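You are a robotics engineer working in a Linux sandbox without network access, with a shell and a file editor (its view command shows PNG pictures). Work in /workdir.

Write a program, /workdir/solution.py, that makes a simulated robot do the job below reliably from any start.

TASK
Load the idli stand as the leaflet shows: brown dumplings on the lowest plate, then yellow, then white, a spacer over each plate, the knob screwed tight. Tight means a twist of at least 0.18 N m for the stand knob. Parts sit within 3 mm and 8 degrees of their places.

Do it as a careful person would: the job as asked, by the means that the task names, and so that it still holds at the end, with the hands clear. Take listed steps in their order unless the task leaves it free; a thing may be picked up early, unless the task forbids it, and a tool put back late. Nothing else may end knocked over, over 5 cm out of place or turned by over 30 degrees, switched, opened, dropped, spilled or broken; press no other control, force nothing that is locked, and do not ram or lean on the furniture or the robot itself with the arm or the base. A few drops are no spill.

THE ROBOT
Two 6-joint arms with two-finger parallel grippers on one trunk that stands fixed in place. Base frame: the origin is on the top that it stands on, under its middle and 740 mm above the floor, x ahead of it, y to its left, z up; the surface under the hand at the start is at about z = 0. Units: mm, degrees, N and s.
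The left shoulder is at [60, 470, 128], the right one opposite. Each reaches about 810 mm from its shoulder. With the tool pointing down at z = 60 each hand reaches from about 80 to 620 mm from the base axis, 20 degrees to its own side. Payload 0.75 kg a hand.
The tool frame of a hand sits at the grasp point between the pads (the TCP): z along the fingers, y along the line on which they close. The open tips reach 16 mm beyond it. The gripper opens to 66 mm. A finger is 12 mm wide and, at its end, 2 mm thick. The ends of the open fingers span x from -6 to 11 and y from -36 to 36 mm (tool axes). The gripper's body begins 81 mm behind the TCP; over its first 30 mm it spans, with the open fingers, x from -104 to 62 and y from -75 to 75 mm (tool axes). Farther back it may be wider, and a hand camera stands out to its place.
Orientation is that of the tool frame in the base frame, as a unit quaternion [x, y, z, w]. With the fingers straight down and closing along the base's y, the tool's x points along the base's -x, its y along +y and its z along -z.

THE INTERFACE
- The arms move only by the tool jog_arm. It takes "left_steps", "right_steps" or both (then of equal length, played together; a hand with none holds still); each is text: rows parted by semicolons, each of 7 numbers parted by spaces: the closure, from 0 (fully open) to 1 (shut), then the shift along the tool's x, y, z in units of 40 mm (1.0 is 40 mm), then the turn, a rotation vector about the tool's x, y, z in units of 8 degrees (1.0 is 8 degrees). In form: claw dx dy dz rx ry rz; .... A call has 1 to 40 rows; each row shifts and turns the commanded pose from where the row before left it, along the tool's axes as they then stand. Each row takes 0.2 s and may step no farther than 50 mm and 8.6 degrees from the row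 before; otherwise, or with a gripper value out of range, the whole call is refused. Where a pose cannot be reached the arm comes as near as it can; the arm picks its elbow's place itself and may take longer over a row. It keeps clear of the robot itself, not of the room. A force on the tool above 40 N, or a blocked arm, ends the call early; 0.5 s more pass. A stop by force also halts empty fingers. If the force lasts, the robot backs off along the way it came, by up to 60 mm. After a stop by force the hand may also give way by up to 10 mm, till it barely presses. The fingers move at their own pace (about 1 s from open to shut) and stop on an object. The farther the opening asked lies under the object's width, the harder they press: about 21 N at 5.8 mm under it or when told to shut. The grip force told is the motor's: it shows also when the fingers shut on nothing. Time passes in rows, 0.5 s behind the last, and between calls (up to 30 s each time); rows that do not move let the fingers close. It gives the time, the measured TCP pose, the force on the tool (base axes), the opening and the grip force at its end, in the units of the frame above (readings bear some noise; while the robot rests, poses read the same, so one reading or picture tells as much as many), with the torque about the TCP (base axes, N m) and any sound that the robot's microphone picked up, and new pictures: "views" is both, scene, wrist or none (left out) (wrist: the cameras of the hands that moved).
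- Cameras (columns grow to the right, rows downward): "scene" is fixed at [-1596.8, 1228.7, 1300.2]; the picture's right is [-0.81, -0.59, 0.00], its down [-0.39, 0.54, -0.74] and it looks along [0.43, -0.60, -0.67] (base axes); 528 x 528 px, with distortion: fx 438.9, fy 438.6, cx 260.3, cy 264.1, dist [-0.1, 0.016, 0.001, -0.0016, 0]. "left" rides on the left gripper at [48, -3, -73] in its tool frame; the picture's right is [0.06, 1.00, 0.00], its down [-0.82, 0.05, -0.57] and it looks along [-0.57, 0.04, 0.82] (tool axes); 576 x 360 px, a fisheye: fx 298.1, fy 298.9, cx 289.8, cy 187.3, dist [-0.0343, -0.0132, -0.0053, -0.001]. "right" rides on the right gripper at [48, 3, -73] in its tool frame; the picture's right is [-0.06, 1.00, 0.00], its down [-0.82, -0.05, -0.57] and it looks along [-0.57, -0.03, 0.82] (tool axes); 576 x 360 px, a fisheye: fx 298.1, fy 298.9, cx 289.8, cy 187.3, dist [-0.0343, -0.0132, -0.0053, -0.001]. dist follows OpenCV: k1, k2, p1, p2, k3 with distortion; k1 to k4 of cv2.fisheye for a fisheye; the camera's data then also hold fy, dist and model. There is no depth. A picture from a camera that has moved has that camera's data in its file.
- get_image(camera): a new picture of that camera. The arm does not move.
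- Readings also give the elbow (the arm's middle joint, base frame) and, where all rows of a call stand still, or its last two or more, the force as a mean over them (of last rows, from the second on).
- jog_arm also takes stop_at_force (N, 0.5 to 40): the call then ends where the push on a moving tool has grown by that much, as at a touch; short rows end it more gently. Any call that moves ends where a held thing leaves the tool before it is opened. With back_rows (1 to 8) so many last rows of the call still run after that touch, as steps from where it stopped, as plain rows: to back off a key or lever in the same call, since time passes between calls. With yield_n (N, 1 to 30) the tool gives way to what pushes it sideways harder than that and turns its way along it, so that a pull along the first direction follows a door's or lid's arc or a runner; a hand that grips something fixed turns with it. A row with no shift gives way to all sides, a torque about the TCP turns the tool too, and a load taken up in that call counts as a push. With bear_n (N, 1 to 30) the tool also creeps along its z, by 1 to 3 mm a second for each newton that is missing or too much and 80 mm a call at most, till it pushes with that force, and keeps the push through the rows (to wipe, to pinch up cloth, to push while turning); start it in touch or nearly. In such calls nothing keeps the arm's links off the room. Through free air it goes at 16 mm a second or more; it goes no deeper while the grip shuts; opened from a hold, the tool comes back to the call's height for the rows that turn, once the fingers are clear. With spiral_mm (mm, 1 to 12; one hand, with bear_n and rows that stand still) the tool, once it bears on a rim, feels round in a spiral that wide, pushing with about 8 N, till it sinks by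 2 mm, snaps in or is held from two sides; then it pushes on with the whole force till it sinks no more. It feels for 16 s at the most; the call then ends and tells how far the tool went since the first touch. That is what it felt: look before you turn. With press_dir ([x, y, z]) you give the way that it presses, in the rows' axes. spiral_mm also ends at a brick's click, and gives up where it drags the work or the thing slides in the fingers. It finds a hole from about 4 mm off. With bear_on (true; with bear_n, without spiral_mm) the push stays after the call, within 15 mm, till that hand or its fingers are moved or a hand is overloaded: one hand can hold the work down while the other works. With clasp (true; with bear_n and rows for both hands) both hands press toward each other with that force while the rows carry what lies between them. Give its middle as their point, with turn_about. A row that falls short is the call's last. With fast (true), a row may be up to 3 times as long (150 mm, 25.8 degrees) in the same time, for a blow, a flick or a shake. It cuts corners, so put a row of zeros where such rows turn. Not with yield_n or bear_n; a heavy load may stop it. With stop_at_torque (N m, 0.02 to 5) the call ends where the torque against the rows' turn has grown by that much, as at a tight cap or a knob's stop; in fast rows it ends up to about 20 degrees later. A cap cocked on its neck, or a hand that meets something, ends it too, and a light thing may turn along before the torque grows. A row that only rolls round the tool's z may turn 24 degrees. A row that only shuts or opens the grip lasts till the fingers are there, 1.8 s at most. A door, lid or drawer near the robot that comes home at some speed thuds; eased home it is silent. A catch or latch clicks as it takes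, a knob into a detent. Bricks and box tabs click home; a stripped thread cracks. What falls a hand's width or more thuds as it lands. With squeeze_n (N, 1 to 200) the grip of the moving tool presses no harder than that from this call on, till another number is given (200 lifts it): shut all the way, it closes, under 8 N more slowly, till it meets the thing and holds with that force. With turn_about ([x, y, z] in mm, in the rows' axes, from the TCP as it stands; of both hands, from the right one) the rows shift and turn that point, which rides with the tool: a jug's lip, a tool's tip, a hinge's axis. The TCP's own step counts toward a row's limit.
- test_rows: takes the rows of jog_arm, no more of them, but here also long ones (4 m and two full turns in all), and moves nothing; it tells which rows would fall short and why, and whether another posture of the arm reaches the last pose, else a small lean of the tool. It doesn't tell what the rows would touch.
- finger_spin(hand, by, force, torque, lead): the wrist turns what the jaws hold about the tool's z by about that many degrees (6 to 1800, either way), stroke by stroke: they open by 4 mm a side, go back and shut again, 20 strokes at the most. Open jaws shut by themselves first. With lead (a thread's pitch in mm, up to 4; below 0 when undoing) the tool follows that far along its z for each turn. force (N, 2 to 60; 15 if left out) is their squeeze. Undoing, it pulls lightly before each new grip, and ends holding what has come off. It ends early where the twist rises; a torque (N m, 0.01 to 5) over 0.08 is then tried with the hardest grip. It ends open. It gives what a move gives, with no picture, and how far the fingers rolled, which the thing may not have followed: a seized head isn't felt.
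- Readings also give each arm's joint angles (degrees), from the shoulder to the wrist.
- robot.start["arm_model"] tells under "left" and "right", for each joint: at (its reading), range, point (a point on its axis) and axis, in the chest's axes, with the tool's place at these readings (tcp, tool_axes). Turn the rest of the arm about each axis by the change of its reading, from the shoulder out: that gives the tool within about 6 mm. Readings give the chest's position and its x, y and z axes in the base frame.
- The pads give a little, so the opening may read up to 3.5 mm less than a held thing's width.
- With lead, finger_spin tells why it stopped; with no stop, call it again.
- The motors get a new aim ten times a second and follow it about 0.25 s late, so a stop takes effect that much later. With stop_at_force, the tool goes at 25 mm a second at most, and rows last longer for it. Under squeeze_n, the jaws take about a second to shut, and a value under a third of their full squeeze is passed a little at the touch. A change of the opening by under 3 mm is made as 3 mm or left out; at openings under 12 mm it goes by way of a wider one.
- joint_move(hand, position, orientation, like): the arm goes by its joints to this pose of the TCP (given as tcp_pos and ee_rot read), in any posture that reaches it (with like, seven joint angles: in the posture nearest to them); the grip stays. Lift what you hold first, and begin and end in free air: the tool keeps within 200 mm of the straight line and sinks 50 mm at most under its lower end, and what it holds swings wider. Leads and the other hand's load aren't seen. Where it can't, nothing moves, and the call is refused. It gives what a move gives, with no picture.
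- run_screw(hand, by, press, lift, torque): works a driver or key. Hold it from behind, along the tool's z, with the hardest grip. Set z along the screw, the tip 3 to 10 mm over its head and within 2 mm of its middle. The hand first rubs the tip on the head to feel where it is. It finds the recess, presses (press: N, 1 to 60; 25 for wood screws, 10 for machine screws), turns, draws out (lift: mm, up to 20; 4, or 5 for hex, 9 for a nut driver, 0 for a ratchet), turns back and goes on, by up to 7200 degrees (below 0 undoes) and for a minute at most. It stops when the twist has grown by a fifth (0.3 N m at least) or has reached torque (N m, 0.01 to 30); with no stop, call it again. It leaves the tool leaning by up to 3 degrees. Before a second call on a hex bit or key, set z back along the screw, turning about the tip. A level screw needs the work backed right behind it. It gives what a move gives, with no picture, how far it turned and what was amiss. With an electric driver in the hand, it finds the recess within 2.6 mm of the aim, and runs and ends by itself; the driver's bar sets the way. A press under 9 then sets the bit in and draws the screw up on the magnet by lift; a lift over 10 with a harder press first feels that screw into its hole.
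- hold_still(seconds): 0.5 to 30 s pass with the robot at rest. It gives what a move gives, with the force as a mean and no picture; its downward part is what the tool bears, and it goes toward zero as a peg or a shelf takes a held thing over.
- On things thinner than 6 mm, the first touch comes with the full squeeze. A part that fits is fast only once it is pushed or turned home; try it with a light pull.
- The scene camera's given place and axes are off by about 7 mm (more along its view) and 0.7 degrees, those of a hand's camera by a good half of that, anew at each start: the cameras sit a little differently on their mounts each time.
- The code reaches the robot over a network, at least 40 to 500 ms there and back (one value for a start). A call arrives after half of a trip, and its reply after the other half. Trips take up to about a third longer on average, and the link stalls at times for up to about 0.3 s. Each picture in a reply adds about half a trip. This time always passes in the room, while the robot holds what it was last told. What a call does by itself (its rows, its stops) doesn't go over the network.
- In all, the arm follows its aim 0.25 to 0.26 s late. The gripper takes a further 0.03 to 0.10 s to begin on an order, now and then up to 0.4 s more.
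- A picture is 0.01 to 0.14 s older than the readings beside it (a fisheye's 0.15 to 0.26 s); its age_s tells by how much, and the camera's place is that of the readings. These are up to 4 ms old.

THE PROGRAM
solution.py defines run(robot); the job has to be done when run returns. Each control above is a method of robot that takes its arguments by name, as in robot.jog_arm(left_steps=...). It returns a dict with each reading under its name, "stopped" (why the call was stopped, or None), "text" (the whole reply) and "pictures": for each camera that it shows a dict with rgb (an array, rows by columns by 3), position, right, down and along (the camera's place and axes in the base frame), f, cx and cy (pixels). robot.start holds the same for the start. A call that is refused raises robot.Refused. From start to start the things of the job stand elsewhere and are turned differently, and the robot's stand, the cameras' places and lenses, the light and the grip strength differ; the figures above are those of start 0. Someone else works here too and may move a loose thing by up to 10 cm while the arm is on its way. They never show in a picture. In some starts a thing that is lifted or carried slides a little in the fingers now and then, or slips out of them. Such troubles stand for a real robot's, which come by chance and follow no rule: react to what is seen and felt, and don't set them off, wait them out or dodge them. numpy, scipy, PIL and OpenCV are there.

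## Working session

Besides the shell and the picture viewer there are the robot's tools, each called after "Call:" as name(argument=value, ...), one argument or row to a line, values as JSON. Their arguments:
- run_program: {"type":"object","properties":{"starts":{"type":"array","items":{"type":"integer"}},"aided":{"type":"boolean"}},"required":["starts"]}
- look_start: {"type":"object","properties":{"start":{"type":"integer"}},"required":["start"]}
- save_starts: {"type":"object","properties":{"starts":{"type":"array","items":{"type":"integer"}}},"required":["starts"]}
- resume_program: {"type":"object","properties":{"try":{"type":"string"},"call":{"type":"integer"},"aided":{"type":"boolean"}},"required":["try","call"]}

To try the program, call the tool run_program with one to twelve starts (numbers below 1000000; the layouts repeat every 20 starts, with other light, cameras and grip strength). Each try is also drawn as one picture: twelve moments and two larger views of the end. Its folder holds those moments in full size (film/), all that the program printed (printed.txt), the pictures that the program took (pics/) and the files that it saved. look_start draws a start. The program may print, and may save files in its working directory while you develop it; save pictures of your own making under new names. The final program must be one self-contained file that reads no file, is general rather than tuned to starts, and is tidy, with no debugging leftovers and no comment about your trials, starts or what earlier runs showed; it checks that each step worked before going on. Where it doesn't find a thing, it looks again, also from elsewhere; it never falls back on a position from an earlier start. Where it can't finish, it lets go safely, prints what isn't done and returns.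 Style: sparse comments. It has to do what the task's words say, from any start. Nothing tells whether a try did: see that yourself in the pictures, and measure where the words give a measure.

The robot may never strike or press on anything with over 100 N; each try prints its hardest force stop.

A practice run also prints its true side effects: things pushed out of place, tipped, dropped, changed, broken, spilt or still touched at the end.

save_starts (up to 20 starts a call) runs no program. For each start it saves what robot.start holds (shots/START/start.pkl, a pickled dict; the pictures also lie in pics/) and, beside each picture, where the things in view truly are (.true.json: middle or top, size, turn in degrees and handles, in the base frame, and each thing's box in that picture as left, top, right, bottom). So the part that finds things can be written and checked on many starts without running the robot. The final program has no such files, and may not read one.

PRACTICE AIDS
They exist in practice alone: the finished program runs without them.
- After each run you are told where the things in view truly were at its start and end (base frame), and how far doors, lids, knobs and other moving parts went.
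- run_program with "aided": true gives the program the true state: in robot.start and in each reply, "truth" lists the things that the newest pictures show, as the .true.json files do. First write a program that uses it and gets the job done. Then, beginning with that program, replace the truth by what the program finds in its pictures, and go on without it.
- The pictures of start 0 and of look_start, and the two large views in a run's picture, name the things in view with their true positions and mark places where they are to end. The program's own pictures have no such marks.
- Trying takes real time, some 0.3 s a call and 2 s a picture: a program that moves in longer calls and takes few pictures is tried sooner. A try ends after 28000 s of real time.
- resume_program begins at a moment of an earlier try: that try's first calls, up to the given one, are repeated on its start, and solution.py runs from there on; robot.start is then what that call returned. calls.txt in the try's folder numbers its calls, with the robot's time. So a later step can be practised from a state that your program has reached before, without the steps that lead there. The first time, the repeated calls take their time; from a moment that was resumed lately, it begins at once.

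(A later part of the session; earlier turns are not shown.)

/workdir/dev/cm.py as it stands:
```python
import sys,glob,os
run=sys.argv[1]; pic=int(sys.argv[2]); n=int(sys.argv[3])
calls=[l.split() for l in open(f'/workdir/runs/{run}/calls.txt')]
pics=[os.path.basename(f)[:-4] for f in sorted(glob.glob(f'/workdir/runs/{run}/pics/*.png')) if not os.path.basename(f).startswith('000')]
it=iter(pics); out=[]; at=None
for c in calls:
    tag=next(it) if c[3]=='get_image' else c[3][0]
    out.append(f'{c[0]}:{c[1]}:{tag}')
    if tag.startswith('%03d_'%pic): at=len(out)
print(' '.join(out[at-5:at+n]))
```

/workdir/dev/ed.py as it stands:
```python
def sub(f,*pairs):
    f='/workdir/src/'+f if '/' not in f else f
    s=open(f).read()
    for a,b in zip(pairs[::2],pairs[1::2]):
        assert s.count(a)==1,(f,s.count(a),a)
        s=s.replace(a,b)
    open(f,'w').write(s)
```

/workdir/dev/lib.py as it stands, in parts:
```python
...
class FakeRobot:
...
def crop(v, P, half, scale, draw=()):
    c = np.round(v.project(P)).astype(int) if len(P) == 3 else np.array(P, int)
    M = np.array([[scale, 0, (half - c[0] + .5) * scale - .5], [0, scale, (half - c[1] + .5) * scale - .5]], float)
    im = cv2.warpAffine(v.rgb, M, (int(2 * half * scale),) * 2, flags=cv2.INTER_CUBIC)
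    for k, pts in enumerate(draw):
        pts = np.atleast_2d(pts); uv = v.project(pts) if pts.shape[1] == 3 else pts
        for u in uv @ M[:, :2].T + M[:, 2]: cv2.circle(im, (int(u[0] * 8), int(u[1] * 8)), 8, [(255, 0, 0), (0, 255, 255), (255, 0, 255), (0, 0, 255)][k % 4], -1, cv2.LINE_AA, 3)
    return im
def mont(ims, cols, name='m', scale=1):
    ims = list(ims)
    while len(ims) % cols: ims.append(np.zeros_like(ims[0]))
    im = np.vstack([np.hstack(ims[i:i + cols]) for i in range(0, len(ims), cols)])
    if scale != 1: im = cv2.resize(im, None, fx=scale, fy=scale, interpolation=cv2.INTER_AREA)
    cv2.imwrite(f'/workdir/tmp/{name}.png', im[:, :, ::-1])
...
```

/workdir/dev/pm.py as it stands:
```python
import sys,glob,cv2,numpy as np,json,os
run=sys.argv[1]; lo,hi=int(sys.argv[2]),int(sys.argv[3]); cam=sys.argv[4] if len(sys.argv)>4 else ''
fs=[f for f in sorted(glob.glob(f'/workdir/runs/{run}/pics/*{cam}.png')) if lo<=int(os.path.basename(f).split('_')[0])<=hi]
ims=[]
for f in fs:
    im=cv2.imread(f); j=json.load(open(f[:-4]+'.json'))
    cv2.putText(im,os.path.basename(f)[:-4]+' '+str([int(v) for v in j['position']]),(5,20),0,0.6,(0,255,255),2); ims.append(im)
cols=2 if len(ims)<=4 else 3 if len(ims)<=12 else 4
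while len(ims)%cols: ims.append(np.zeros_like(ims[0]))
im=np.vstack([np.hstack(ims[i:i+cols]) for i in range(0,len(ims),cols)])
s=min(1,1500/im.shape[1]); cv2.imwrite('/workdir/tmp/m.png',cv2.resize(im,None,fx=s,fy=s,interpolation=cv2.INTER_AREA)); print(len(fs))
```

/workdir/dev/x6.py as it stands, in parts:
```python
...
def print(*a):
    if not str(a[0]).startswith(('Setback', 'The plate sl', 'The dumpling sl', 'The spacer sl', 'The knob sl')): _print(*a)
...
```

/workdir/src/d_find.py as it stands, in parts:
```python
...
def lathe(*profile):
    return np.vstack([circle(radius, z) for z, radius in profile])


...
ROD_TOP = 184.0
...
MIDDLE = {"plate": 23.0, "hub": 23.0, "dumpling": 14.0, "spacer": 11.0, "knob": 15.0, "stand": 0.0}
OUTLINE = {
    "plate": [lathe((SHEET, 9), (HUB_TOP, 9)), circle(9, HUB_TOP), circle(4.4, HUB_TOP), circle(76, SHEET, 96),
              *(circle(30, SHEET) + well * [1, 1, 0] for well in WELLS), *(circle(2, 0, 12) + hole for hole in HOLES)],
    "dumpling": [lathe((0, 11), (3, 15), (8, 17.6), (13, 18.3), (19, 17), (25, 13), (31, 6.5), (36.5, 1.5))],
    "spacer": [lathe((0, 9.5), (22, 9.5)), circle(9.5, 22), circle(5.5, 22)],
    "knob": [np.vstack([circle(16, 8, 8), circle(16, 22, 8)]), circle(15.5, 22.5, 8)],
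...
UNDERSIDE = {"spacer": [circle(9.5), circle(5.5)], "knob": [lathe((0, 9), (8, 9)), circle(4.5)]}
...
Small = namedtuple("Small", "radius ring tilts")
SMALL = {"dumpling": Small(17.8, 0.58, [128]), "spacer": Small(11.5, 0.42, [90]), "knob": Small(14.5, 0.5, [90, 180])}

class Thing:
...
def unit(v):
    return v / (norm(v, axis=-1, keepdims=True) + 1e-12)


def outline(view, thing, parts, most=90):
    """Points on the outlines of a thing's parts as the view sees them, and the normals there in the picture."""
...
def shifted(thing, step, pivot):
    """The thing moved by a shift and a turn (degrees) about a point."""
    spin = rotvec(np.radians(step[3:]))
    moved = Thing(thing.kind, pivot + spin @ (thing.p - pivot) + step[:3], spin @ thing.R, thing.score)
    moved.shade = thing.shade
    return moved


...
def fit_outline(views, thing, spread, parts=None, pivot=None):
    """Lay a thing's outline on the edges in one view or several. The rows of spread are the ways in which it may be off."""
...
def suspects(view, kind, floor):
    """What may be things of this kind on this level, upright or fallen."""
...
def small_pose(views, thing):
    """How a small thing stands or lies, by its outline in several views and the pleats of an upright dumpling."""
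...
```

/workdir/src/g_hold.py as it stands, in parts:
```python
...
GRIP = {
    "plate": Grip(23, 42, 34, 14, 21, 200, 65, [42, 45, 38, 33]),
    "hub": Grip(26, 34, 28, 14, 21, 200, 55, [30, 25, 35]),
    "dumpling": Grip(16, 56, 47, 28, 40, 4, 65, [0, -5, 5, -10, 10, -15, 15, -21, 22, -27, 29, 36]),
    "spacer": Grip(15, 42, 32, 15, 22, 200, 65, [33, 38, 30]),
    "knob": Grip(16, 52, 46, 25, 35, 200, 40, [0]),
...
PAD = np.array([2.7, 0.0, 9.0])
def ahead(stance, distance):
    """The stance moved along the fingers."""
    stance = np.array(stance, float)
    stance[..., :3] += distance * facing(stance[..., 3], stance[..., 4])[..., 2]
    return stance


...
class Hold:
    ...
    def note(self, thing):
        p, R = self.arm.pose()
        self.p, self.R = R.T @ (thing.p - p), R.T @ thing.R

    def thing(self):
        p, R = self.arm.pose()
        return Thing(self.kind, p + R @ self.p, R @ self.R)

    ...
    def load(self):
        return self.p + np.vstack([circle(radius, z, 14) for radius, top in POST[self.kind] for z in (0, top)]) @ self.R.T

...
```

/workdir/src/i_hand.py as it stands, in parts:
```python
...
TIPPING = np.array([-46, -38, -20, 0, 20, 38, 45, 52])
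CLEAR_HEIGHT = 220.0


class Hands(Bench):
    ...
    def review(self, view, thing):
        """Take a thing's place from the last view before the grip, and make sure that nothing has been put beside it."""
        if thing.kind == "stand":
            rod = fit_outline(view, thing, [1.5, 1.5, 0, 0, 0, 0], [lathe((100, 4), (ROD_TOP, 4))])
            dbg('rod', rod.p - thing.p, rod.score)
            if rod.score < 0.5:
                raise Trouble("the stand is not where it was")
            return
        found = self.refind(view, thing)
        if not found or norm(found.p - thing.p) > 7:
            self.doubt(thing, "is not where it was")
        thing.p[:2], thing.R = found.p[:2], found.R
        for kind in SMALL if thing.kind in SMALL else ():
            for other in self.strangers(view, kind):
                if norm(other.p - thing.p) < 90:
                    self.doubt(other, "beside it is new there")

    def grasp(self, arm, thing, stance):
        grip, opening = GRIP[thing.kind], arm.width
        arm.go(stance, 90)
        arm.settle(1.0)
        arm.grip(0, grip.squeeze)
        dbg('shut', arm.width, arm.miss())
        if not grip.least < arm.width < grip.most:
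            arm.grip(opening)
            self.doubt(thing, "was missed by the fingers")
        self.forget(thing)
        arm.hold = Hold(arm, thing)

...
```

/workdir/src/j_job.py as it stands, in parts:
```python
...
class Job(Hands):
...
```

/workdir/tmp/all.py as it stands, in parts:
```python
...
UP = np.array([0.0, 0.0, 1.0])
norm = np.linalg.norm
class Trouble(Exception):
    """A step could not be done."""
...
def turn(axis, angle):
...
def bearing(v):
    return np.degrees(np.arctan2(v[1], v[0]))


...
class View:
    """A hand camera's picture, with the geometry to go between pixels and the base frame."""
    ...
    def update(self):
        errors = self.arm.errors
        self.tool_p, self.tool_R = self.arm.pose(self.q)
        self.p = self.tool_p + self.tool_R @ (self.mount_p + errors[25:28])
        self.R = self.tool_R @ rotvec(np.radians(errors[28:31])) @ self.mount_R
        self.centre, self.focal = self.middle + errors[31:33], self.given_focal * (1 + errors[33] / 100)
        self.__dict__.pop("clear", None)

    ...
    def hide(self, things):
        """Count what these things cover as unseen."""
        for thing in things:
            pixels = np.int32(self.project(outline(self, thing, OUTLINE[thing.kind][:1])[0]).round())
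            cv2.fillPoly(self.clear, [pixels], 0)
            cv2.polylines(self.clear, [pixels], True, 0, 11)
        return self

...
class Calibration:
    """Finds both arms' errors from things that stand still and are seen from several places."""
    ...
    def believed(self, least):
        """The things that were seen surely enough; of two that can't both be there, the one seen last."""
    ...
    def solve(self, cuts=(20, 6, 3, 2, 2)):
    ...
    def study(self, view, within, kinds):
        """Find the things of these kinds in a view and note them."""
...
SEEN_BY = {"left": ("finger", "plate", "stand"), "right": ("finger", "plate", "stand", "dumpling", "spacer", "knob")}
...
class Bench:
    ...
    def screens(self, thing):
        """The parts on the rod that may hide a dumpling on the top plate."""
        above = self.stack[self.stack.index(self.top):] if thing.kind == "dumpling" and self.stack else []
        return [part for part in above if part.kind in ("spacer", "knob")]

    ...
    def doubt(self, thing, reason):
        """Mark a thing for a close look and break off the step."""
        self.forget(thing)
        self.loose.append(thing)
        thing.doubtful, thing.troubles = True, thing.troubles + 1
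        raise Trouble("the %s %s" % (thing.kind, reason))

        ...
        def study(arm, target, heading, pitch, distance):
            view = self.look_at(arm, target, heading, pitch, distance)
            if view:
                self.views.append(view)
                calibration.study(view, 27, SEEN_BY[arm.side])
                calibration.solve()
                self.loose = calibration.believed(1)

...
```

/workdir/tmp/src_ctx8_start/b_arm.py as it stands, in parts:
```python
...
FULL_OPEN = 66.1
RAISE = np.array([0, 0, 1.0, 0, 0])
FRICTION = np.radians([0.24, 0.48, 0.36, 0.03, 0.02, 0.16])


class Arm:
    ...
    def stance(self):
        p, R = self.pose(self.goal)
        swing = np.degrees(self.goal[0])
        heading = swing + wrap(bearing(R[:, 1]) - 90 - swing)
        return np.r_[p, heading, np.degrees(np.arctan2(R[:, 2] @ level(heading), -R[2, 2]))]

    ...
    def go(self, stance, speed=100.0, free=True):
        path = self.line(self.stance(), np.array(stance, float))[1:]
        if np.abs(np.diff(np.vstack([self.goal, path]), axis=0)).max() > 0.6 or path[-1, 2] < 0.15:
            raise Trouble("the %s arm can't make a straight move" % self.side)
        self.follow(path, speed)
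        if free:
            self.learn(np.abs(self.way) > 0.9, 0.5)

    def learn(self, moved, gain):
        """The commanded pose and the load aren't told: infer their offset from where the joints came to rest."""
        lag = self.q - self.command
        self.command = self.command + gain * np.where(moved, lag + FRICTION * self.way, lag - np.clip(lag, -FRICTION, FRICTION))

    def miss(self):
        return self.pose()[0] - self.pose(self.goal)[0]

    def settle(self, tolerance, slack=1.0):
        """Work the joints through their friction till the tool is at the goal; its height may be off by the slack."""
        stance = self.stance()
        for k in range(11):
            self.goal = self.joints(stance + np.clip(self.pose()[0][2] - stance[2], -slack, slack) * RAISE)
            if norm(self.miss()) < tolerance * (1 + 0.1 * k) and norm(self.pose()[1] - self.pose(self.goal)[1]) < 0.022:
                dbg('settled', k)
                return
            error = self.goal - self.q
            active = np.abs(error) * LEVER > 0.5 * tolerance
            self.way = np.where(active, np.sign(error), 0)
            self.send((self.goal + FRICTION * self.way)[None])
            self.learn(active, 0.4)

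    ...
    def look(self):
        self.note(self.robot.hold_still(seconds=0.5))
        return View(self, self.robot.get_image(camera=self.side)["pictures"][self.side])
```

```bash
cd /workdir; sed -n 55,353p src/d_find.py
```

```text
        return self.tilt > 35

    @property
    def lean(self):
        """The bearing toward which a fallen thing has tipped."""
        return bearing(self.R @ level(67.5)) - 90

    @property
    def middle(self):
        return self.at(MIDDLE[self.kind] * UP)

    @property
    def floor(self):
        """The height of its lowest point."""
        if self.kind not in SMALL:
            return self.p[2]
        return self.at(np.vstack(OUTLINE[self.kind] + UNDERSIDE.get(self.kind, [])))[:, 2].min()

    def at(self, points):
        return self.p + np.asarray(points, float) @ self.R.T


def unit(v):
    return v / (norm(v, axis=-1, keepdims=True) + 1e-12)


def outline(view, thing, parts, most=90):
    """Points on the outlines of a thing's parts as the view sees them, and the normals there in the picture."""
    points, ahead = [], []
    for part in parts:
        cloud = thing.at(part)
        along = unit(unit(cloud - view.p).mean(0))
        side = unit(np.cross(along, view.R[:, 1]))
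        flat = (cloud - view.p) @ np.c_[side, np.cross(along, side)] / np.maximum((cloud - view.p) @ along, 1)[:, None]
        hull = cv2.convexHull(np.float32(1000 * flat), returnPoints=False)[:, 0]
        ring = cloud[np.r_[hull, hull[0]]]
        length = np.r_[0, np.cumsum(norm(np.diff(view.project(ring), axis=0), axis=1) + 1e-6)]
        at = np.linspace(0, length[-1], int(np.clip(length[-1] / 2, 16, most)), endpoint=False)
        for out, shift in ((points, 0), (ahead, 0.3)):
            out.append(np.stack([np.interp(at + shift, length, ring[:, k]) for k in range(3)], 1))
    points = np.vstack(points)
    tangents = unit(view.project(np.vstack(ahead)) - view.project(points))
    return points, tangents[:, ::-1] * [1, -1]


def shifted(thing, step, pivot):
    """The thing moved by a shift and a turn (degrees) about a point."""
    spin = rotvec(np.radians(step[3:]))
    moved = Thing(thing.kind, pivot + spin @ (thing.p - pivot) + step[:3], spin @ thing.R, thing.score)
    moved.shade = thing.shade
    return moved


def edge_strips(view, thing, parts, spread, pivot, scale):
    """For points on a thing's outline: how far each way of being off moves them, and the edge strength across them."""
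    if parts is None:
        parts = OUTLINE[thing.kind]
        if (view.p - thing.middle) @ thing.R[:, 2] < 0:
            parts = parts[:1] + UNDERSIDE.get(thing.kind, [])
    points, normals = outline(view, thing, parts)
    pixels = view.project(points)
    slopes = np.stack([((view.project(points + 0.01 * (s[:3] + np.cross(np.radians(s[3:]), points - pivot))) - pixels)
                        * normals).sum(1) * 100 for s in spread])
    reach = int(np.clip(2.5 * scale * norm(slopes, axis=0).max() + 3, 4, REACH))
    tensor, seen = view.pick(pixels[:, None] + normals[:, None] * np.arange(-reach, reach + 0.1, 0.5)[:, None], view.fine_edges)
    seen |= thing.kind == "finger"
    across = tensor[..., 0] * (normals[:, :1]**2 - normals[:, 1:]**2) + tensor[..., 1] * 2 * normals[:, :1] * normals[:, 1:]
    strength = np.sqrt(np.maximum(across, 0)) * seen
    strength /= ndimage.maximum_filter1d(strength, 13, axis=1) * 0.8 + 0.03
    return slopes.T, *(np.pad(a, ((0, 0), (2 * (REACH - reach),) * 2), "edge") for a in (np.where(seen, strength, 0.3), seen))


def fit_outline(views, thing, spread, parts=None, pivot=None):
    """Lay a thing's outline on the edges in one view or several. The rows of spread are the ways in which it may be off."""
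    spread = np.diag(spread)[np.array(spread) > 0] if np.ndim(spread) == 1 else np.array(spread, float)
    pivot = thing.p if pivot is None else pivot
    dice = np.random.default_rng(0)
    best, fitted = np.zeros(len(spread)), thing
    for scale in (1.0, 0.3):
        strips = [edge_strips(view, fitted, parts, spread, pivot, scale) for view in np.atleast_1d(views)]
        slopes, strength, seen = (np.vstack(a) for a in zip(*strips))
        rows = np.arange(len(slopes))
        start, cloud = best.copy(), best + dice.normal(size=(1500, len(spread))) * scale
        for _ in range(6):
            at = np.clip(((cloud - start) @ slopes.T + REACH) * 2, 0, 4 * REACH - 0.001)
            low = at.astype(int)
            values = strength[rows, low] * (low + 1 - at) + strength[rows, low + 1] * (at - low)
            order = np.argsort(0.004 * (cloud**2).sum(1) - values.mean(1))[:25]
            best, elite = cloud[order[0]], cloud[order]
            cloud = np.vstack([best, best + dice.normal(size=(300, 25)) @ (elite - best) / 6])
        fitted = shifted(thing, best @ spread, pivot)
    visible = seen[rows, low[order[0]]]
    fitted.seen = visible.mean()
    fitted.score = values[order[0]][visible].mean() if visible.sum() > 5 else 0.0
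    return fitted


def round_things(view, z, radius, ball, least):
    """Places at height z where the picture shows a ring of this radius, the best first."""
    step, span = min(max(radius / 8, 1.5), 3.0), max(1.3 * (view.p[2] - z), 10)
    x, y = (view.p[k] + np.arange(-span, span, step) for k in (0, 1))
    grid = np.stack(np.broadcast_arrays(x[:, None], y, z), -1)
    rays = unit(grid - view.p)
    use = view.sample(grid)[1] & (rays[..., 2] < -0.55) & (np.abs(grid[..., 0] - 340) < 240) & (np.abs(grid[..., 1]) < 560)
    if not use.any():
        return []
    normal = rays[use] if ball else UP[None]
    one = unit(np.cross(normal, [0, 1, 0]))
    a = circle(radius, count=20)
    pixels = view.project(grid[use][:, None] + a[:, :1] * one[:, None] + a[:, 1:2] * np.cross(normal, one)[:, None])
    t = unit(np.roll(pixels, -1, 1) - np.roll(pixels, 1, 1))
    ways, seen = view.pick(pixels, view.edge_ways)
    agree = ways[..., 0] * (t[..., 1]**2 - t[..., 0]**2) - ways[..., 1] * 2 * t[..., 0] * t[..., 1]
    score = np.zeros(use.shape)
    score[use] = (agree * seen).sum(1) / np.maximum(seen.sum(1), 15)
    peaks = (score == ndimage.maximum_filter(score, int(1.5 * radius / step))) & (score > least)
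    return [(grid[peaks][k], score[peaks][k]) for k in np.argsort(-score[peaks])[:20]]


def tint(view, points):
    """Median brightness, red and blue at these points."""
    values, seen = view.sample(points)
    return np.median(values[seen], 0) if seen.any() else np.full(3, np.nan)


def coloured_like(kind, shade):
    bright, red, blue = shade
    if kind == "dumpling":
        return red > -0.13 and bright > 3.7
    if kind == "spacer":
        return red > -0.1 and blue < -0.35
    return abs(red) < 0.25 and abs(blue) < 0.3 and (kind != "knob" or bright < 4.7)


def plates_in(view, foot):
    """Plates with their foot at this height, known by their holes: (plate, hole numbers, pixels)."""
    pixels = view.spots[0][np.argsort(-view.spots[1])[:160]]
    pixels = pixels[view.rays(pixels)[:, 2] < -0.4]
    pattern = HOLES[:, 0] + 1j * HOLES[:, 1]
    found = []
    while len(pixels) >= 6:
        flat = view.on_level(pixels, foot + SHEET)[:, :2] @ [1, 1j]
        tree = cKDTree(np.c_[flat.real, flat.imag])
        gaps = flat - flat[:, None]
        scales, middles = [], []
        for k in range(4):
            factor = gaps / (pattern[k + 4] - pattern[k])
            i, j = np.nonzero(np.abs(np.abs(factor) - 1) < 0.1)
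            scales.append(factor[i, j])
            middles.append(flat[i] - factor[i, j] * pattern[k])
        guesses = np.concatenate(middles)[:, None] + np.concatenate(scales)[:, None] * pattern
        if not len(guesses):
            break
        misses = tree.query(np.stack([guesses.real, guesses.imag], -1), distance_upper_bound=6)[0]
        guess = guesses[np.exp(-(misses / 2.5)**2).sum(1).argmax()]
        guess = np.c_[guess.real, guess.imag]
        basis = np.c_[HOLES[:, :2], np.ones(12)]
        for limit in (5.0, 2.5, 1.6):
            miss, index = tree.query(guess)
            hit = miss < limit
            if hit.sum() < 6:
                return found
            mapping = np.linalg.lstsq(basis[hit], tree.data[index[hit]], rcond=None)[0]
            guess = basis @ mapping
        yaw = np.arctan2(mapping[0, 1] - mapping[1, 0], mapping[0, 0] + mapping[1, 1])
        plate = Thing("plate", [*mapping[2], foot], turn(2, yaw), hit.sum())
        inside = np.abs(flat - mapping[2] @ [1, 1j]) < 74
        bore = norm(view.on_level(view.spots[0], foot + HUB_TOP)[:, :2] - plate.p[:2], axis=1).min() < 4
        if hit.sum() + 2 * bore >= 8 and inside.sum() < 50 and abs(tint(view, plate.at(circle(40, SHEET)))[1]) < 0.25:
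            found.append((plate, np.nonzero(hit)[0], pixels[index[hit]]))
        pixels = pixels[~inside]
    return found


def fit_holes(view, plate):
    """The plate turned and laid on the holes that show round its middle, at the height that their spread tells; or None."""
    flat = view.on_level(view.spots[0], plate.p[2] + SHEET)[:, :2] @ [1, 1j]
    middle, pattern = plate.p[:2] @ [1, 1j], HOLES[:, :2] @ [1, 1j]
    flat = np.r_[flat[np.abs(flat - middle) < 76], middle]
    spins = np.exp(1j * np.radians(plate.yaw + np.arange(-60, 60)))
    gaps = np.abs((middle + spins[:, None] * pattern)[..., None] - flat).min(2)
    spin = spins[np.exp(-(gaps / 2.5)**2).sum(1).argmax()]
    for limit in (4.0, 2.0, 1.3):
        gaps = np.abs((middle + spin * pattern)[:, None] - flat)
        hit = gaps.min(1) < limit
        if hit.sum() < 5:
            return None
        middle, spin = np.linalg.lstsq(np.c_[np.ones(12), pattern][hit], flat[gaps.argmin(1)[hit]], rcond=None)[0]
    p = view.p + ([middle.real, middle.imag, plate.p[2] + SHEET] - view.p) / abs(spin)
    return Thing("plate", p - SHEET * UP, turn(2, np.angle(spin)), hit.sum())


def patch(view, middle, radius):
    """Points on a disc that faces the camera."""
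    one = unit(np.cross(middle - view.p, [0, 1, 0]))
    other = np.cross(unit(middle - view.p), one)
    a = np.vstack([circle(radius * k / 3, count=6 * k) for k in (1, 2, 3)])
    return middle + a[:, :1] * one + a[:, 1:2] * other


def dumplings_in(view, foot):
    found = []
    for middle, _ in round_things(view, foot + 16, 17.8, True, 0.3):
        inner, seen = view.sample(patch(view, middle, 13))
        if seen.mean() < 0.8 or any(norm(middle[:2] - other.p[:2]) < 33 for other in found):
            continue
        shade = np.median(inner[seen], 0)
        if not coloured_like("dumpling", shade) or np.percentile(inner[seen, 1], 10) < shade[1] - 0.2:
            continue
        thing = fit_outline(view, Thing("dumpling", [*middle[:2], foot]), [1.5, 1.5, 0, 0, 0, 0])
        thing.shade = shade
        if thing.score > 0.68:
            found.append(thing)
    return found


def spacers_in(view, foot):
    found = []
    for middle in view.on_level(view.spots[0][view.spots[1] > 0.12], foot + 21):
        ring, seen = view.sample(middle + circle(7.5, 1, 16))
        if (middle - view.p)[2] / norm(middle - view.p) < -0.5 and (seen & (ring[:, 1] > 0.02) & (ring[:, 2] < -0.4)).sum() > 11:
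            thing = fit_outline(view, Thing("spacer", [*middle[:2], foot]), [1, 1, 0, 0, 0, 0])
            if thing.score > 0.7 and all(norm(thing.p - other.p) > 15 for other in found):
                found.append(thing)
    return found


def knobs_in(view, foot):
    found = []
    for middle, _ in round_things(view, foot + 15, 16.5, True, 0.2):
        inner, seen = view.sample(middle + np.vstack([circle(5, 8, 6), circle(11, 8, 12)]))
        around = tint(view, patch(view, middle, 26)[18:])
        shade = np.median(inner, 0)
        dark = shade[0] < around[0] - 0.1 and abs(shade[1]) < 0.25 and abs(shade[2]) < 0.3
        if dark and seen.mean() > 0.8 and np.ptp(inner[seen, 0]) < 0.6:
            found.append(fit_outline(view, Thing("knob", [*middle[:2], foot]), [1.5, 1.5, 0, 0, 0, 12]))
    return [thing for thing in sorted(found, key=lambda thing: -thing.score)[:1] if thing.score > 0.63]


def stands_in(view):
    found = []
    for middle, _ in round_things(view, 2.0, 60.0, False, 0.3)[:4]:
        if abs(tint(view, middle + circle(45))[1]) < 0.25:
            found.append(fit_outline(view, Thing("stand", [*middle[:2], 0]), [2, 2, 0, 0, 0, 0], OUTLINE["stand"][:1]))
    return [thing for thing in sorted(found, key=lambda thing: -thing.score)[:1] if thing.score > 0.63 and thing.seen > 0.6]


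def suspects(view, kind, floor):
    """What may be things of this kind on this level, upright or fallen."""
    if kind == "plate":
        return [found[0] for found in plates_in(view, floor)]
    if kind == "stand":
        return stands_in(view)
    radius, ring, _ = SMALL[kind]
    return [Thing(kind, middle - MIDDLE[kind] * UP) for middle, _ in round_things(view, floor + radius, radius, True, ring)
            if coloured_like(kind, tint(view, patch(view, middle, 0.7 * radius)))]


def pleats(view, dumpling):
    """How well the fine lines in a picture run along the pleats of a dumpling in this pose."""
    points = dumpling.at(PLEATS)
    here, on = points[:-48], points[48:]
    along = unit(view.project(on) - view.project(here))
    ways, seen = view.pick(view.project(here), view.line_ways)
    agree = ways[:, 0] * (along[:, 1]**2 - along[:, 0]**2) - ways[:, 1] * 2 * along[:, 0] * along[:, 1]
    face = (unit(here - dumpling.middle) * unit(view.p - here)).sum(1)
    return (agree * seen * np.maximum(face - 0.45, 0)) @ norm(PLEATS[:-48, :2], axis=1) / 300


def small_pose(views, thing):
    """How a small thing stands or lies, by its outline in several views and the pleats of an upright dumpling."""
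    kind, (radius, _, tilts) = thing.kind, SMALL[thing.kind]
    ball = lathe(*[(MIDDLE[kind] + radius * np.sin(a), radius * np.cos(a)) for a in np.linspace(-1.5, 1.5, 13)])
    middle = fit_outline(views, thing, [3, 3, 4, 0, 0, 0], [ball]).middle
    fits = [fit_outline(views, Thing(kind, thing.middle - (MIDDLE[kind] + sink) * UP), [3, 3, 2, 0, 0, 0]) for sink in (3, 8)]
    for tilt, lean in [(0, 0), (0, 22.5)] + [(tilt, lean) for tilt in tilts for lean in range(0, 360, 24)]:
        R = turn(2, np.radians(lean)) @ turn(1, np.radians(tilt)) @ turn(2, np.radians(22.5))
        fits.append(fit_outline(views, Thing(kind, middle - MIDDLE[kind] * R[:, 2], R), [1.5, 1.5, 1.5, 0, 0, 7], pivot=middle))
    for fit in fits:
        if kind == "dumpling" and not fit.lying:
            fit.score += 0.8 * (np.mean([pleats(view, fit) for view in views]) - 0.2)
    found = max(fits, key=lambda fit: fit.score)
    found.shade = np.nanmedian([tint(view, patch(view, found.middle, 0.7 * radius)) for view in views], 0)
    dbg('small', found.score)
    return found if found.score > 0.5 and coloured_like(kind, found.shade) else None


def plate_pose(views, plate):
    """How a plate lies, by its holes in several views."""
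    seen = [(view, *found) for view in views for found in plates_in(view, plate.p[2]) if norm(found[0].p - plate.p) < 35]
    if not seen:
        return None
    plate = max(seen, key=lambda found: len(found[2]))[1]
    seen = [(view, HOLES[(numbers + 4 * round((found.yaw - plate.yaw) / 120)) % 12], pixels) for view, found, numbers, pixels in seen]

    def misses(step):
        return np.vstack([view.project(shifted(plate, step, plate.p).at(holes)) - pixels for view, holes, pixels in seen]).ravel()

    return shifted(plate, least_squares(misses, np.zeros(6), loss="soft_l1", f_scale=0.7).x, plate.p)
```

```bash
cd /workdir && cat > dev/off.py <<'E'
from lib import *
def offline(run, start, widths={}):
    """Views of an unaided run, rebuilt from its picture files, with the survey's calibration."""
    st = pickle.load(open(f'/workdir/shots/{start}/start.pkl', 'rb'))
    job = Job(FakeRobot(st)); arms = {'left': job.left, 'right': job.right}
    mount = {s: View(arms[s], st['pictures'][s]) for s in arms}
    V = {}
    for f in sorted(glob.glob(f'/workdir/runs/{run}/pics/*.png')):
        n, side = os.path.basename(f)[:-4].split('_'); n = int(n)
        if n == 0 or side == 'scene': continue
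        pic = json.load(open(f[:-4] + '.json')); pic['rgb'] = cv2.imread(f)[:, :, ::-1].copy()
        axes = Rotation.from_matrix(np.stack([pic['right'], pic['down'], pic['along']], 1)).as_matrix()
        R = axes @ mount[side].mount_R.T; p = np.array(pic['position']) - R @ mount[side].mount_p
        rep = {side + '_tcp_pos': p, side + '_ee_rot': Rotation.from_matrix(R).as_quat(), side + '_gripper_width': widths.get(n, 66.1)}
        V[n] = (side, rep, pic)
    def view(n):
        side, rep, pic = V[n]; arms[side].note(rep); v = View(arms[side], pic); v.rgb = pic['rgb']; v.call = n; return v
    cache = f'/workdir/tmp/off_{run}.pkl'
    if os.path.exists(cache):
        E = pickle.load(open(cache, 'rb'))
        for s in arms: arms[s].errors = E[s]
    else:
        cal = Calibration([job.left, job.right]); vs = []
        for n in list(V)[:16]:
            v = view(n); vs.append(v); cal.study(v, 27, SEEN_BY[v.arm.side]); cal.solve()
        cal.marks, cal.sightings = [], []
        for v in vs: v.update(); cal.study(v, 8, SEEN_BY[v.arm.side])
        cal.solve(); print([(t.kind, t.p.round()) for t in cal.believed(2)])
        pickle.dump({s: arms[s].errors for s in arms}, open(cache, 'wb'))
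    return job, view
E
cat > dev/t80.py <<'E'
from off import *
job, view = offline('045_start303', 303, {669: 52, 676: 30, 680: 30})
vs = [view(n) for n in (653, 657, 660)]
print([t.p for t in suspects(view(650), 'knob', 4)])
th = suspects(view(650), 'knob', 4)[0]
f = small_pose(vs, th); print(f.p, f.middle, f.tilt, f.lean, f.score)
kind='knob'; radius=14.5
ball = lathe(*[(MIDDLE[kind] + radius * np.sin(a), radius * np.cos(a)) for a in np.linspace(-1.5, 1.5, 13)])
middle = fit_outline(vs, th, [3, 3, 4, 0, 0, 0], [ball]).middle
res=[]
for tilt in (0,40,50,60,70,80,90,180):
    b=[]
    for lean in range(0,360,24):
        R = turn(2, np.radians(lean)) @ turn(1, np.radians(tilt)) @ turn(2, np.radians(22.5))
        b.append(fit_outline(vs, Thing(kind, middle - MIDDLE[kind] * R[:, 2], R), [1.5, 1.5, 1.5, 0, 0, 7], pivot=middle))
    g=max(b,key=lambda t:t.score); print(tilt, g.middle, g.lean, g.floor, g.score); res.append(g)
g=max(res,key=lambda t:t.score)
vs2=vs+[view(n) for n in (647,641,669)]
mont([crop(v, middle, 40, 4, [outline(v,f,OUTLINE['knob'])[0], outline(v,g,OUTLINE['knob']+UNDERSIDE['knob'])[0]]) for v in vs2]+[crop(v, middle, 40, 4) for v in vs2],3)
E
cd dev && timeout 400 python3 t80.py
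```

```text
[('stand', array([395.,  -2.,   0.])), ('spacer', array([ 469., -133.,    4.])), ('spacer', array([ 469., -188.,    4.])), ('spacer', array([ 469., -243.,    4.])), ('dumpling', array([ 400., -150.,    4.])), ('plate', array([296., 184.,   4.])), ('plate', array([436., 268.,   4.])), ('dumpling', array([ 262., -300.,    4.])), ('dumpling', array([ 400., -225.,    4.])), ('dumpling', array([ 331., -150.,    4.])), ('dumpling', array([ 400., -300.,    4.])), ('dumpling', array([ 331., -300.,    4.])), ('knob', array([ 469., -308.,    4.])), ('dumpling', array([ 262., -151.,    4.])), ('dumpling', array([ 262., -225.,    4.])), ('dumpling', array([ 331., -225.,    4.])), ('plate', array([293., 348.,   4.]))]
[array([ 403.2 , -303.98,    3.5 ])]
[ 403.44 -302.88    4.09] [ 403.44 -302.88   19.09] 0.0 0.006625332787010052 0.6960646523800155
0 [ 403.41 -302.92   19.29] 48.45220683095491 4.2926682847856945 0.7006264818542063
40 [ 404.46 -302.89   18.42] -196.3941832800786 1.148302047727383 0.7165128688700263
50 [ 403.67 -303.21   20.09] -201.9762285028974 3.5578297288286747 0.8217128917229441
60 [ 402.93 -302.84   20.84] -206.1564349392274 4.543188154946739 0.7482604368410011
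70 [ 405.26 -303.38   16.87] -214.61968742353002 0.5820381454399044 0.6021180258932489
80 [ 404.1  -302.72   17.4 ] -222.26992425044173 1.6297566775073378 0.5087437655947703
90 [ 403.57 -301.49   16.67] -226.91296464175142 1.8872915237375736 0.5138244098628212
180 [ 403.66 -302.73   19.27] -1.2492151234789475 11.765430335381389 0.5376534213141644
```

View /workdir/tmp/m.png

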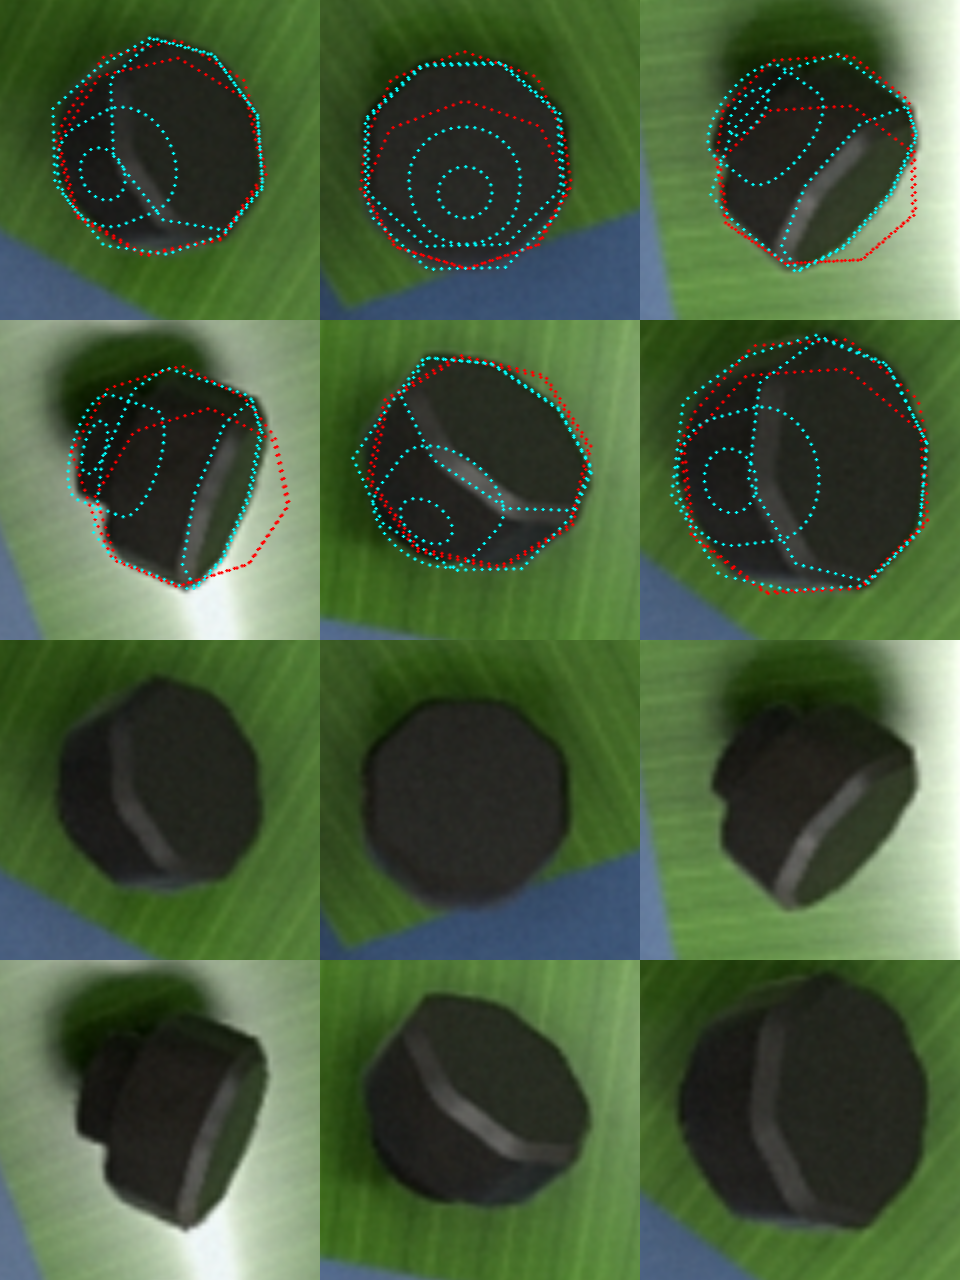

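```bash
cd /workdir && for k in knob spacer dumpling plate; do echo $k $(grep -h "inhand $k" runs/04[1-4]_*/dbg.txt | sed 's/.*\] //' | awk '{print $1}' | sort -n | awk '{a[NR]=$1} END{print NR, a[1],a[2],a[3],a[4],a[5],a[int(NR/10)],a[int(NR/2)],a[NR]}'); done
for k in knob spacer dumpling plate; do echo refind $k $(grep -h "refind $k" runs/04[1-4]_*/dbg.txt | sed 's/.*\] //' | awk '{print $1}' | sort -n | awk '{a[NR]=$1} END{print NR, a[1],a[2],a[3],a[4],a[5],a[int(NR/10)],a[int(NR/2)],a[NR]}'); done
cat > dev/t81.py <<'E'
from off import *
job, view = offline('045_start303', 303, {669: 52, 676: 30, 680: 30, 691:30, 700:30, 709:30})
for n in (676,680,691,700,709):
    v=view(n); pad=v.tool_p+v.tool_R@PAD
    th=Thing('knob', v.tool_p+v.tool_R@[0,0,9]-16*UP, turn(2,np.radians(bearing(v.tool_R[:,1])+22.5)))
    none=np.zeros(3); y=v.tool_R[:,1]
    spin, tip, sink = np.r_[none, th.R[:, 2]], np.r_[none, y], np.r_[-UP, none]
    spread=[np.r_[0.6*y,none],1.2*sink,4*spin]; slips=[0*spin,4*sink]+[a*spin for a in (-18,-9,9,18)]
    print(n,[round(fit_outline(v,shifted(th,s,pad),spread,pivot=pad).score,2) for s in slips])
E
cd dev; timeout 300 python3 t81.py; grep -h " shut " ../runs/044_start23[45]/dbg.txt | head -20
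```

```text
knob 49 0.61 0.63 0.66 0.66 0.68 0.66 0.79 0.92
spacer 104 0.64 0.65 0.68 0.68 0.69 0.71 0.78 0.99
dumpling 288 0.38 0.38 0.39 0.40 0.40 0.46 0.61 0.77
plate 193 0.45 0.46 0.47 0.47 0.47 0.50 0.57 0.72
refind knob 18 0.69 0.69 0.70 0.70 0.71 0.69 0.74 0.84
refind spacer 58 0.81 0.83 0.84 0.84 0.85 0.85 0.89 0.95
refind dumpling 433 0.22 0.38 0.39 0.43 0.43 0.65 0.79 1.00
refind plate 48 0.57 0.59 0.61 0.62 0.63 0.62 0.68 0.80
676 [np.float64(0.58), np.float64(0.3), np.float64(0.6), np.float64(0.59), np.float64(0.6), np.float64(0.57)]
680 [np.float64(0.56), np.float64(0.3), np.float64(0.51), np.float64(0.51), np.float64(0.59), np.float64(0.57)]
691 [np.float64(0.52), np.float64(0.29), np.float64(0.5), np.float64(0.54), np.float64(0.57), np.float64(0.57)]
700 [np.float64(0.55), np.float64(0.31), np.float64(0.59), np.float64(0.52), np.float64(0.57), np.float64(0.57)]
709 [np.float64(0.54), np.float64(0.31), np.float64(0.57), np.float64(0.54), np.float64(0.58), np.float64(0.56)]
 61   94.3 shut 7.40 [-0.1   0.02 -0.27]
 86  137.1 shut 17.20 [-0.3   0.18  0.2 ]
127  195.5 shut 33.50 [-1.25 -0.73  0.4 ]
150  229.6 shut 32.80 [0.37 0.5  1.04]
173  268.6 shut 33.10 [0.11 0.41 0.11]
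190  293.1 shut 31.60 [1.56 2.04 0.33]
215  328.4 shut 16.80 [0.86 0.85 0.57]
248  377.2 shut 18.30 [ 0.9  -0.37 -0.51]
285  429.0 shut 33.50 [0.08 1.81 0.52]
304  458.4 shut 33.10 [0.28 2.64 0.51]
324  488.2 shut 33.50 [-0.5   0.02  0.  ]
346  521.5 shut 33.10 [0.55 0.6  0.22]
366  547.2 shut 31.20 [ 0.28 -0.32  0.16]
388  573.3 shut 16.80 [-0.03  0.74  0.4 ]
421  618.1 shut 17.60 [-0.26 -0.47  0.1 ]
464  677.9 shut 32.00 [-0.55 -0.85 -1.43]
479  698.9 shut 32.80 [ 0.22 -1.6  -0.44]
494  720.9 shut 32.40 [-1.39  1.11  0.63]
516  753.3 shut 33.50 [0.71 2.09 0.23]
532  774.6 shut 33.10 [-0.03 -1.41 -1.13]
```

```bash
cd /workdir && rm -rf tmp/src_ctx9_start && cp -r src tmp/src_ctx9_start && cat dev/ed.py && cd dev && cat > e90.py <<'E'
from ed import sub
sub('b_arm.py', '''    def learn(self, moved, gain):''', '''    def creep(self, stance):
        """Go straight on by short steps, and break off before the tool presses hard on anything in its way."""
        start = self.stance()
        back = (start - stance)[:3]
        for step in np.linspace(start, stance, int(norm(back) / STEP) + 2)[1:]:
            self.go(step, 45, free=False)
            dbg('creep', self.side, self.miss() @ unit(back), self.miss())
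            if self.miss() @ unit(back) > LAG:
                raise Trouble("something is in the way of the %s hand" % self.side)
            self.learn(np.abs(self.way) > 0.9, 0.5)

    def learn(self, moved, gain):''',
'''RAISE = np.array([0, 0, 1.0, 0, 0])
''', '''RAISE = np.array([0, 0, 1.0, 0, 0])
# A step that the soft arm can make into a dumpling without denting it, and a lag that friction doesn't explain.
STEP, LAG = 9.5, 6.0
''',
'''        stance = self.stance()
        for k in range(11):
''', '''        stance = self.stance()
        dbg('settle', self.side, self.miss())
        for k in range(11):
            if norm(self.miss()) > 1.5 * LAG:
                raise Trouble("something holds the %s hand back" % self.side)
''')
sub('d_find.py', '"knob": Small(14.5, 0.5, [90, 180])', '"knob": Small(14.5, 0.5, [52, 90, 180])')
sub('i_hand.py', '''    def grasp(self, arm, thing, stance):
        grip, opening = GRIP[thing.kind], arm.width
        arm.go(stance, 90)
        arm.settle(1.0)
''', '''    def close_in(self, arm, thing, stance):
        """Bring the open fingers round a thing, and see on the way that it is still there."""
        arm.go(ahead(stance, -36), 70)
        for distance in (27, 18, 0):
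            view = arm.look()
            found = fit_outline(view.hide(self.screens(thing)), thing, [2, 2, 0, 0, 0, 0], ROD if thing.kind == "stand" else None)
            dbg('close in', thing.kind, distance, found.p - thing.p, found.score, found.seen, fit_outline(view, shifted(thing, np.r_[30 * view.tool_R[:, 1] * [1, 1, 0], 0, 0, 0], thing.p), [2, 2, 0, 0, 0, 0], ROD if thing.kind == "stand" else None).score, tr(found))
            if found.score < 0.3 or norm(found.p - thing.p) > 7:
                self.doubt(thing, "is no longer where it was")
            arm.creep(ahead(stance, -distance))
        arm.settle(1.0)

    def grasp(self, arm, thing, stance):
        grip, opening = GRIP[thing.kind], arm.width
        self.close_in(arm, thing, stance)
''',
'''[lathe((100, 4), (ROD_TOP, 4))])''', '''ROD)''',
'''CLEAR_HEIGHT = 220.0
''', '''CLEAR_HEIGHT = 220.0
ROD = [lathe((100, 4), (ROD_TOP, 4))]
''')
E
python3 e90.py; grep -n "doubt(" ../src/*.py
```

```text
def sub(f,*pairs):
    f='/workdir/src/'+f if '/' not in f else f
    s=open(f).read()
    for a,b in zip(pairs[::2],pairs[1::2]):
        assert s.count(a)==1,(f,s.count(a),a)
        s=s.replace(a,b)
    open(f,'w').write(s)
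../src/h_scene.py:72:    def doubt(self, thing, reason):
../src/i_hand.py:35:            self.doubt(thing, "is not where it was")
../src/i_hand.py:40:                    self.doubt(other, "beside it is new there")
../src/i_hand.py:50:                self.doubt(thing, "is no longer where it was")
../src/i_hand.py:61:            self.doubt(thing, "was missed by the fingers")
../src/j_job.py:200:                self.doubt(dumpling, "is not in its well")
../src/j_job.py:210:        self.doubt(dumpling, "doesn't sit in the middle of its well")
```

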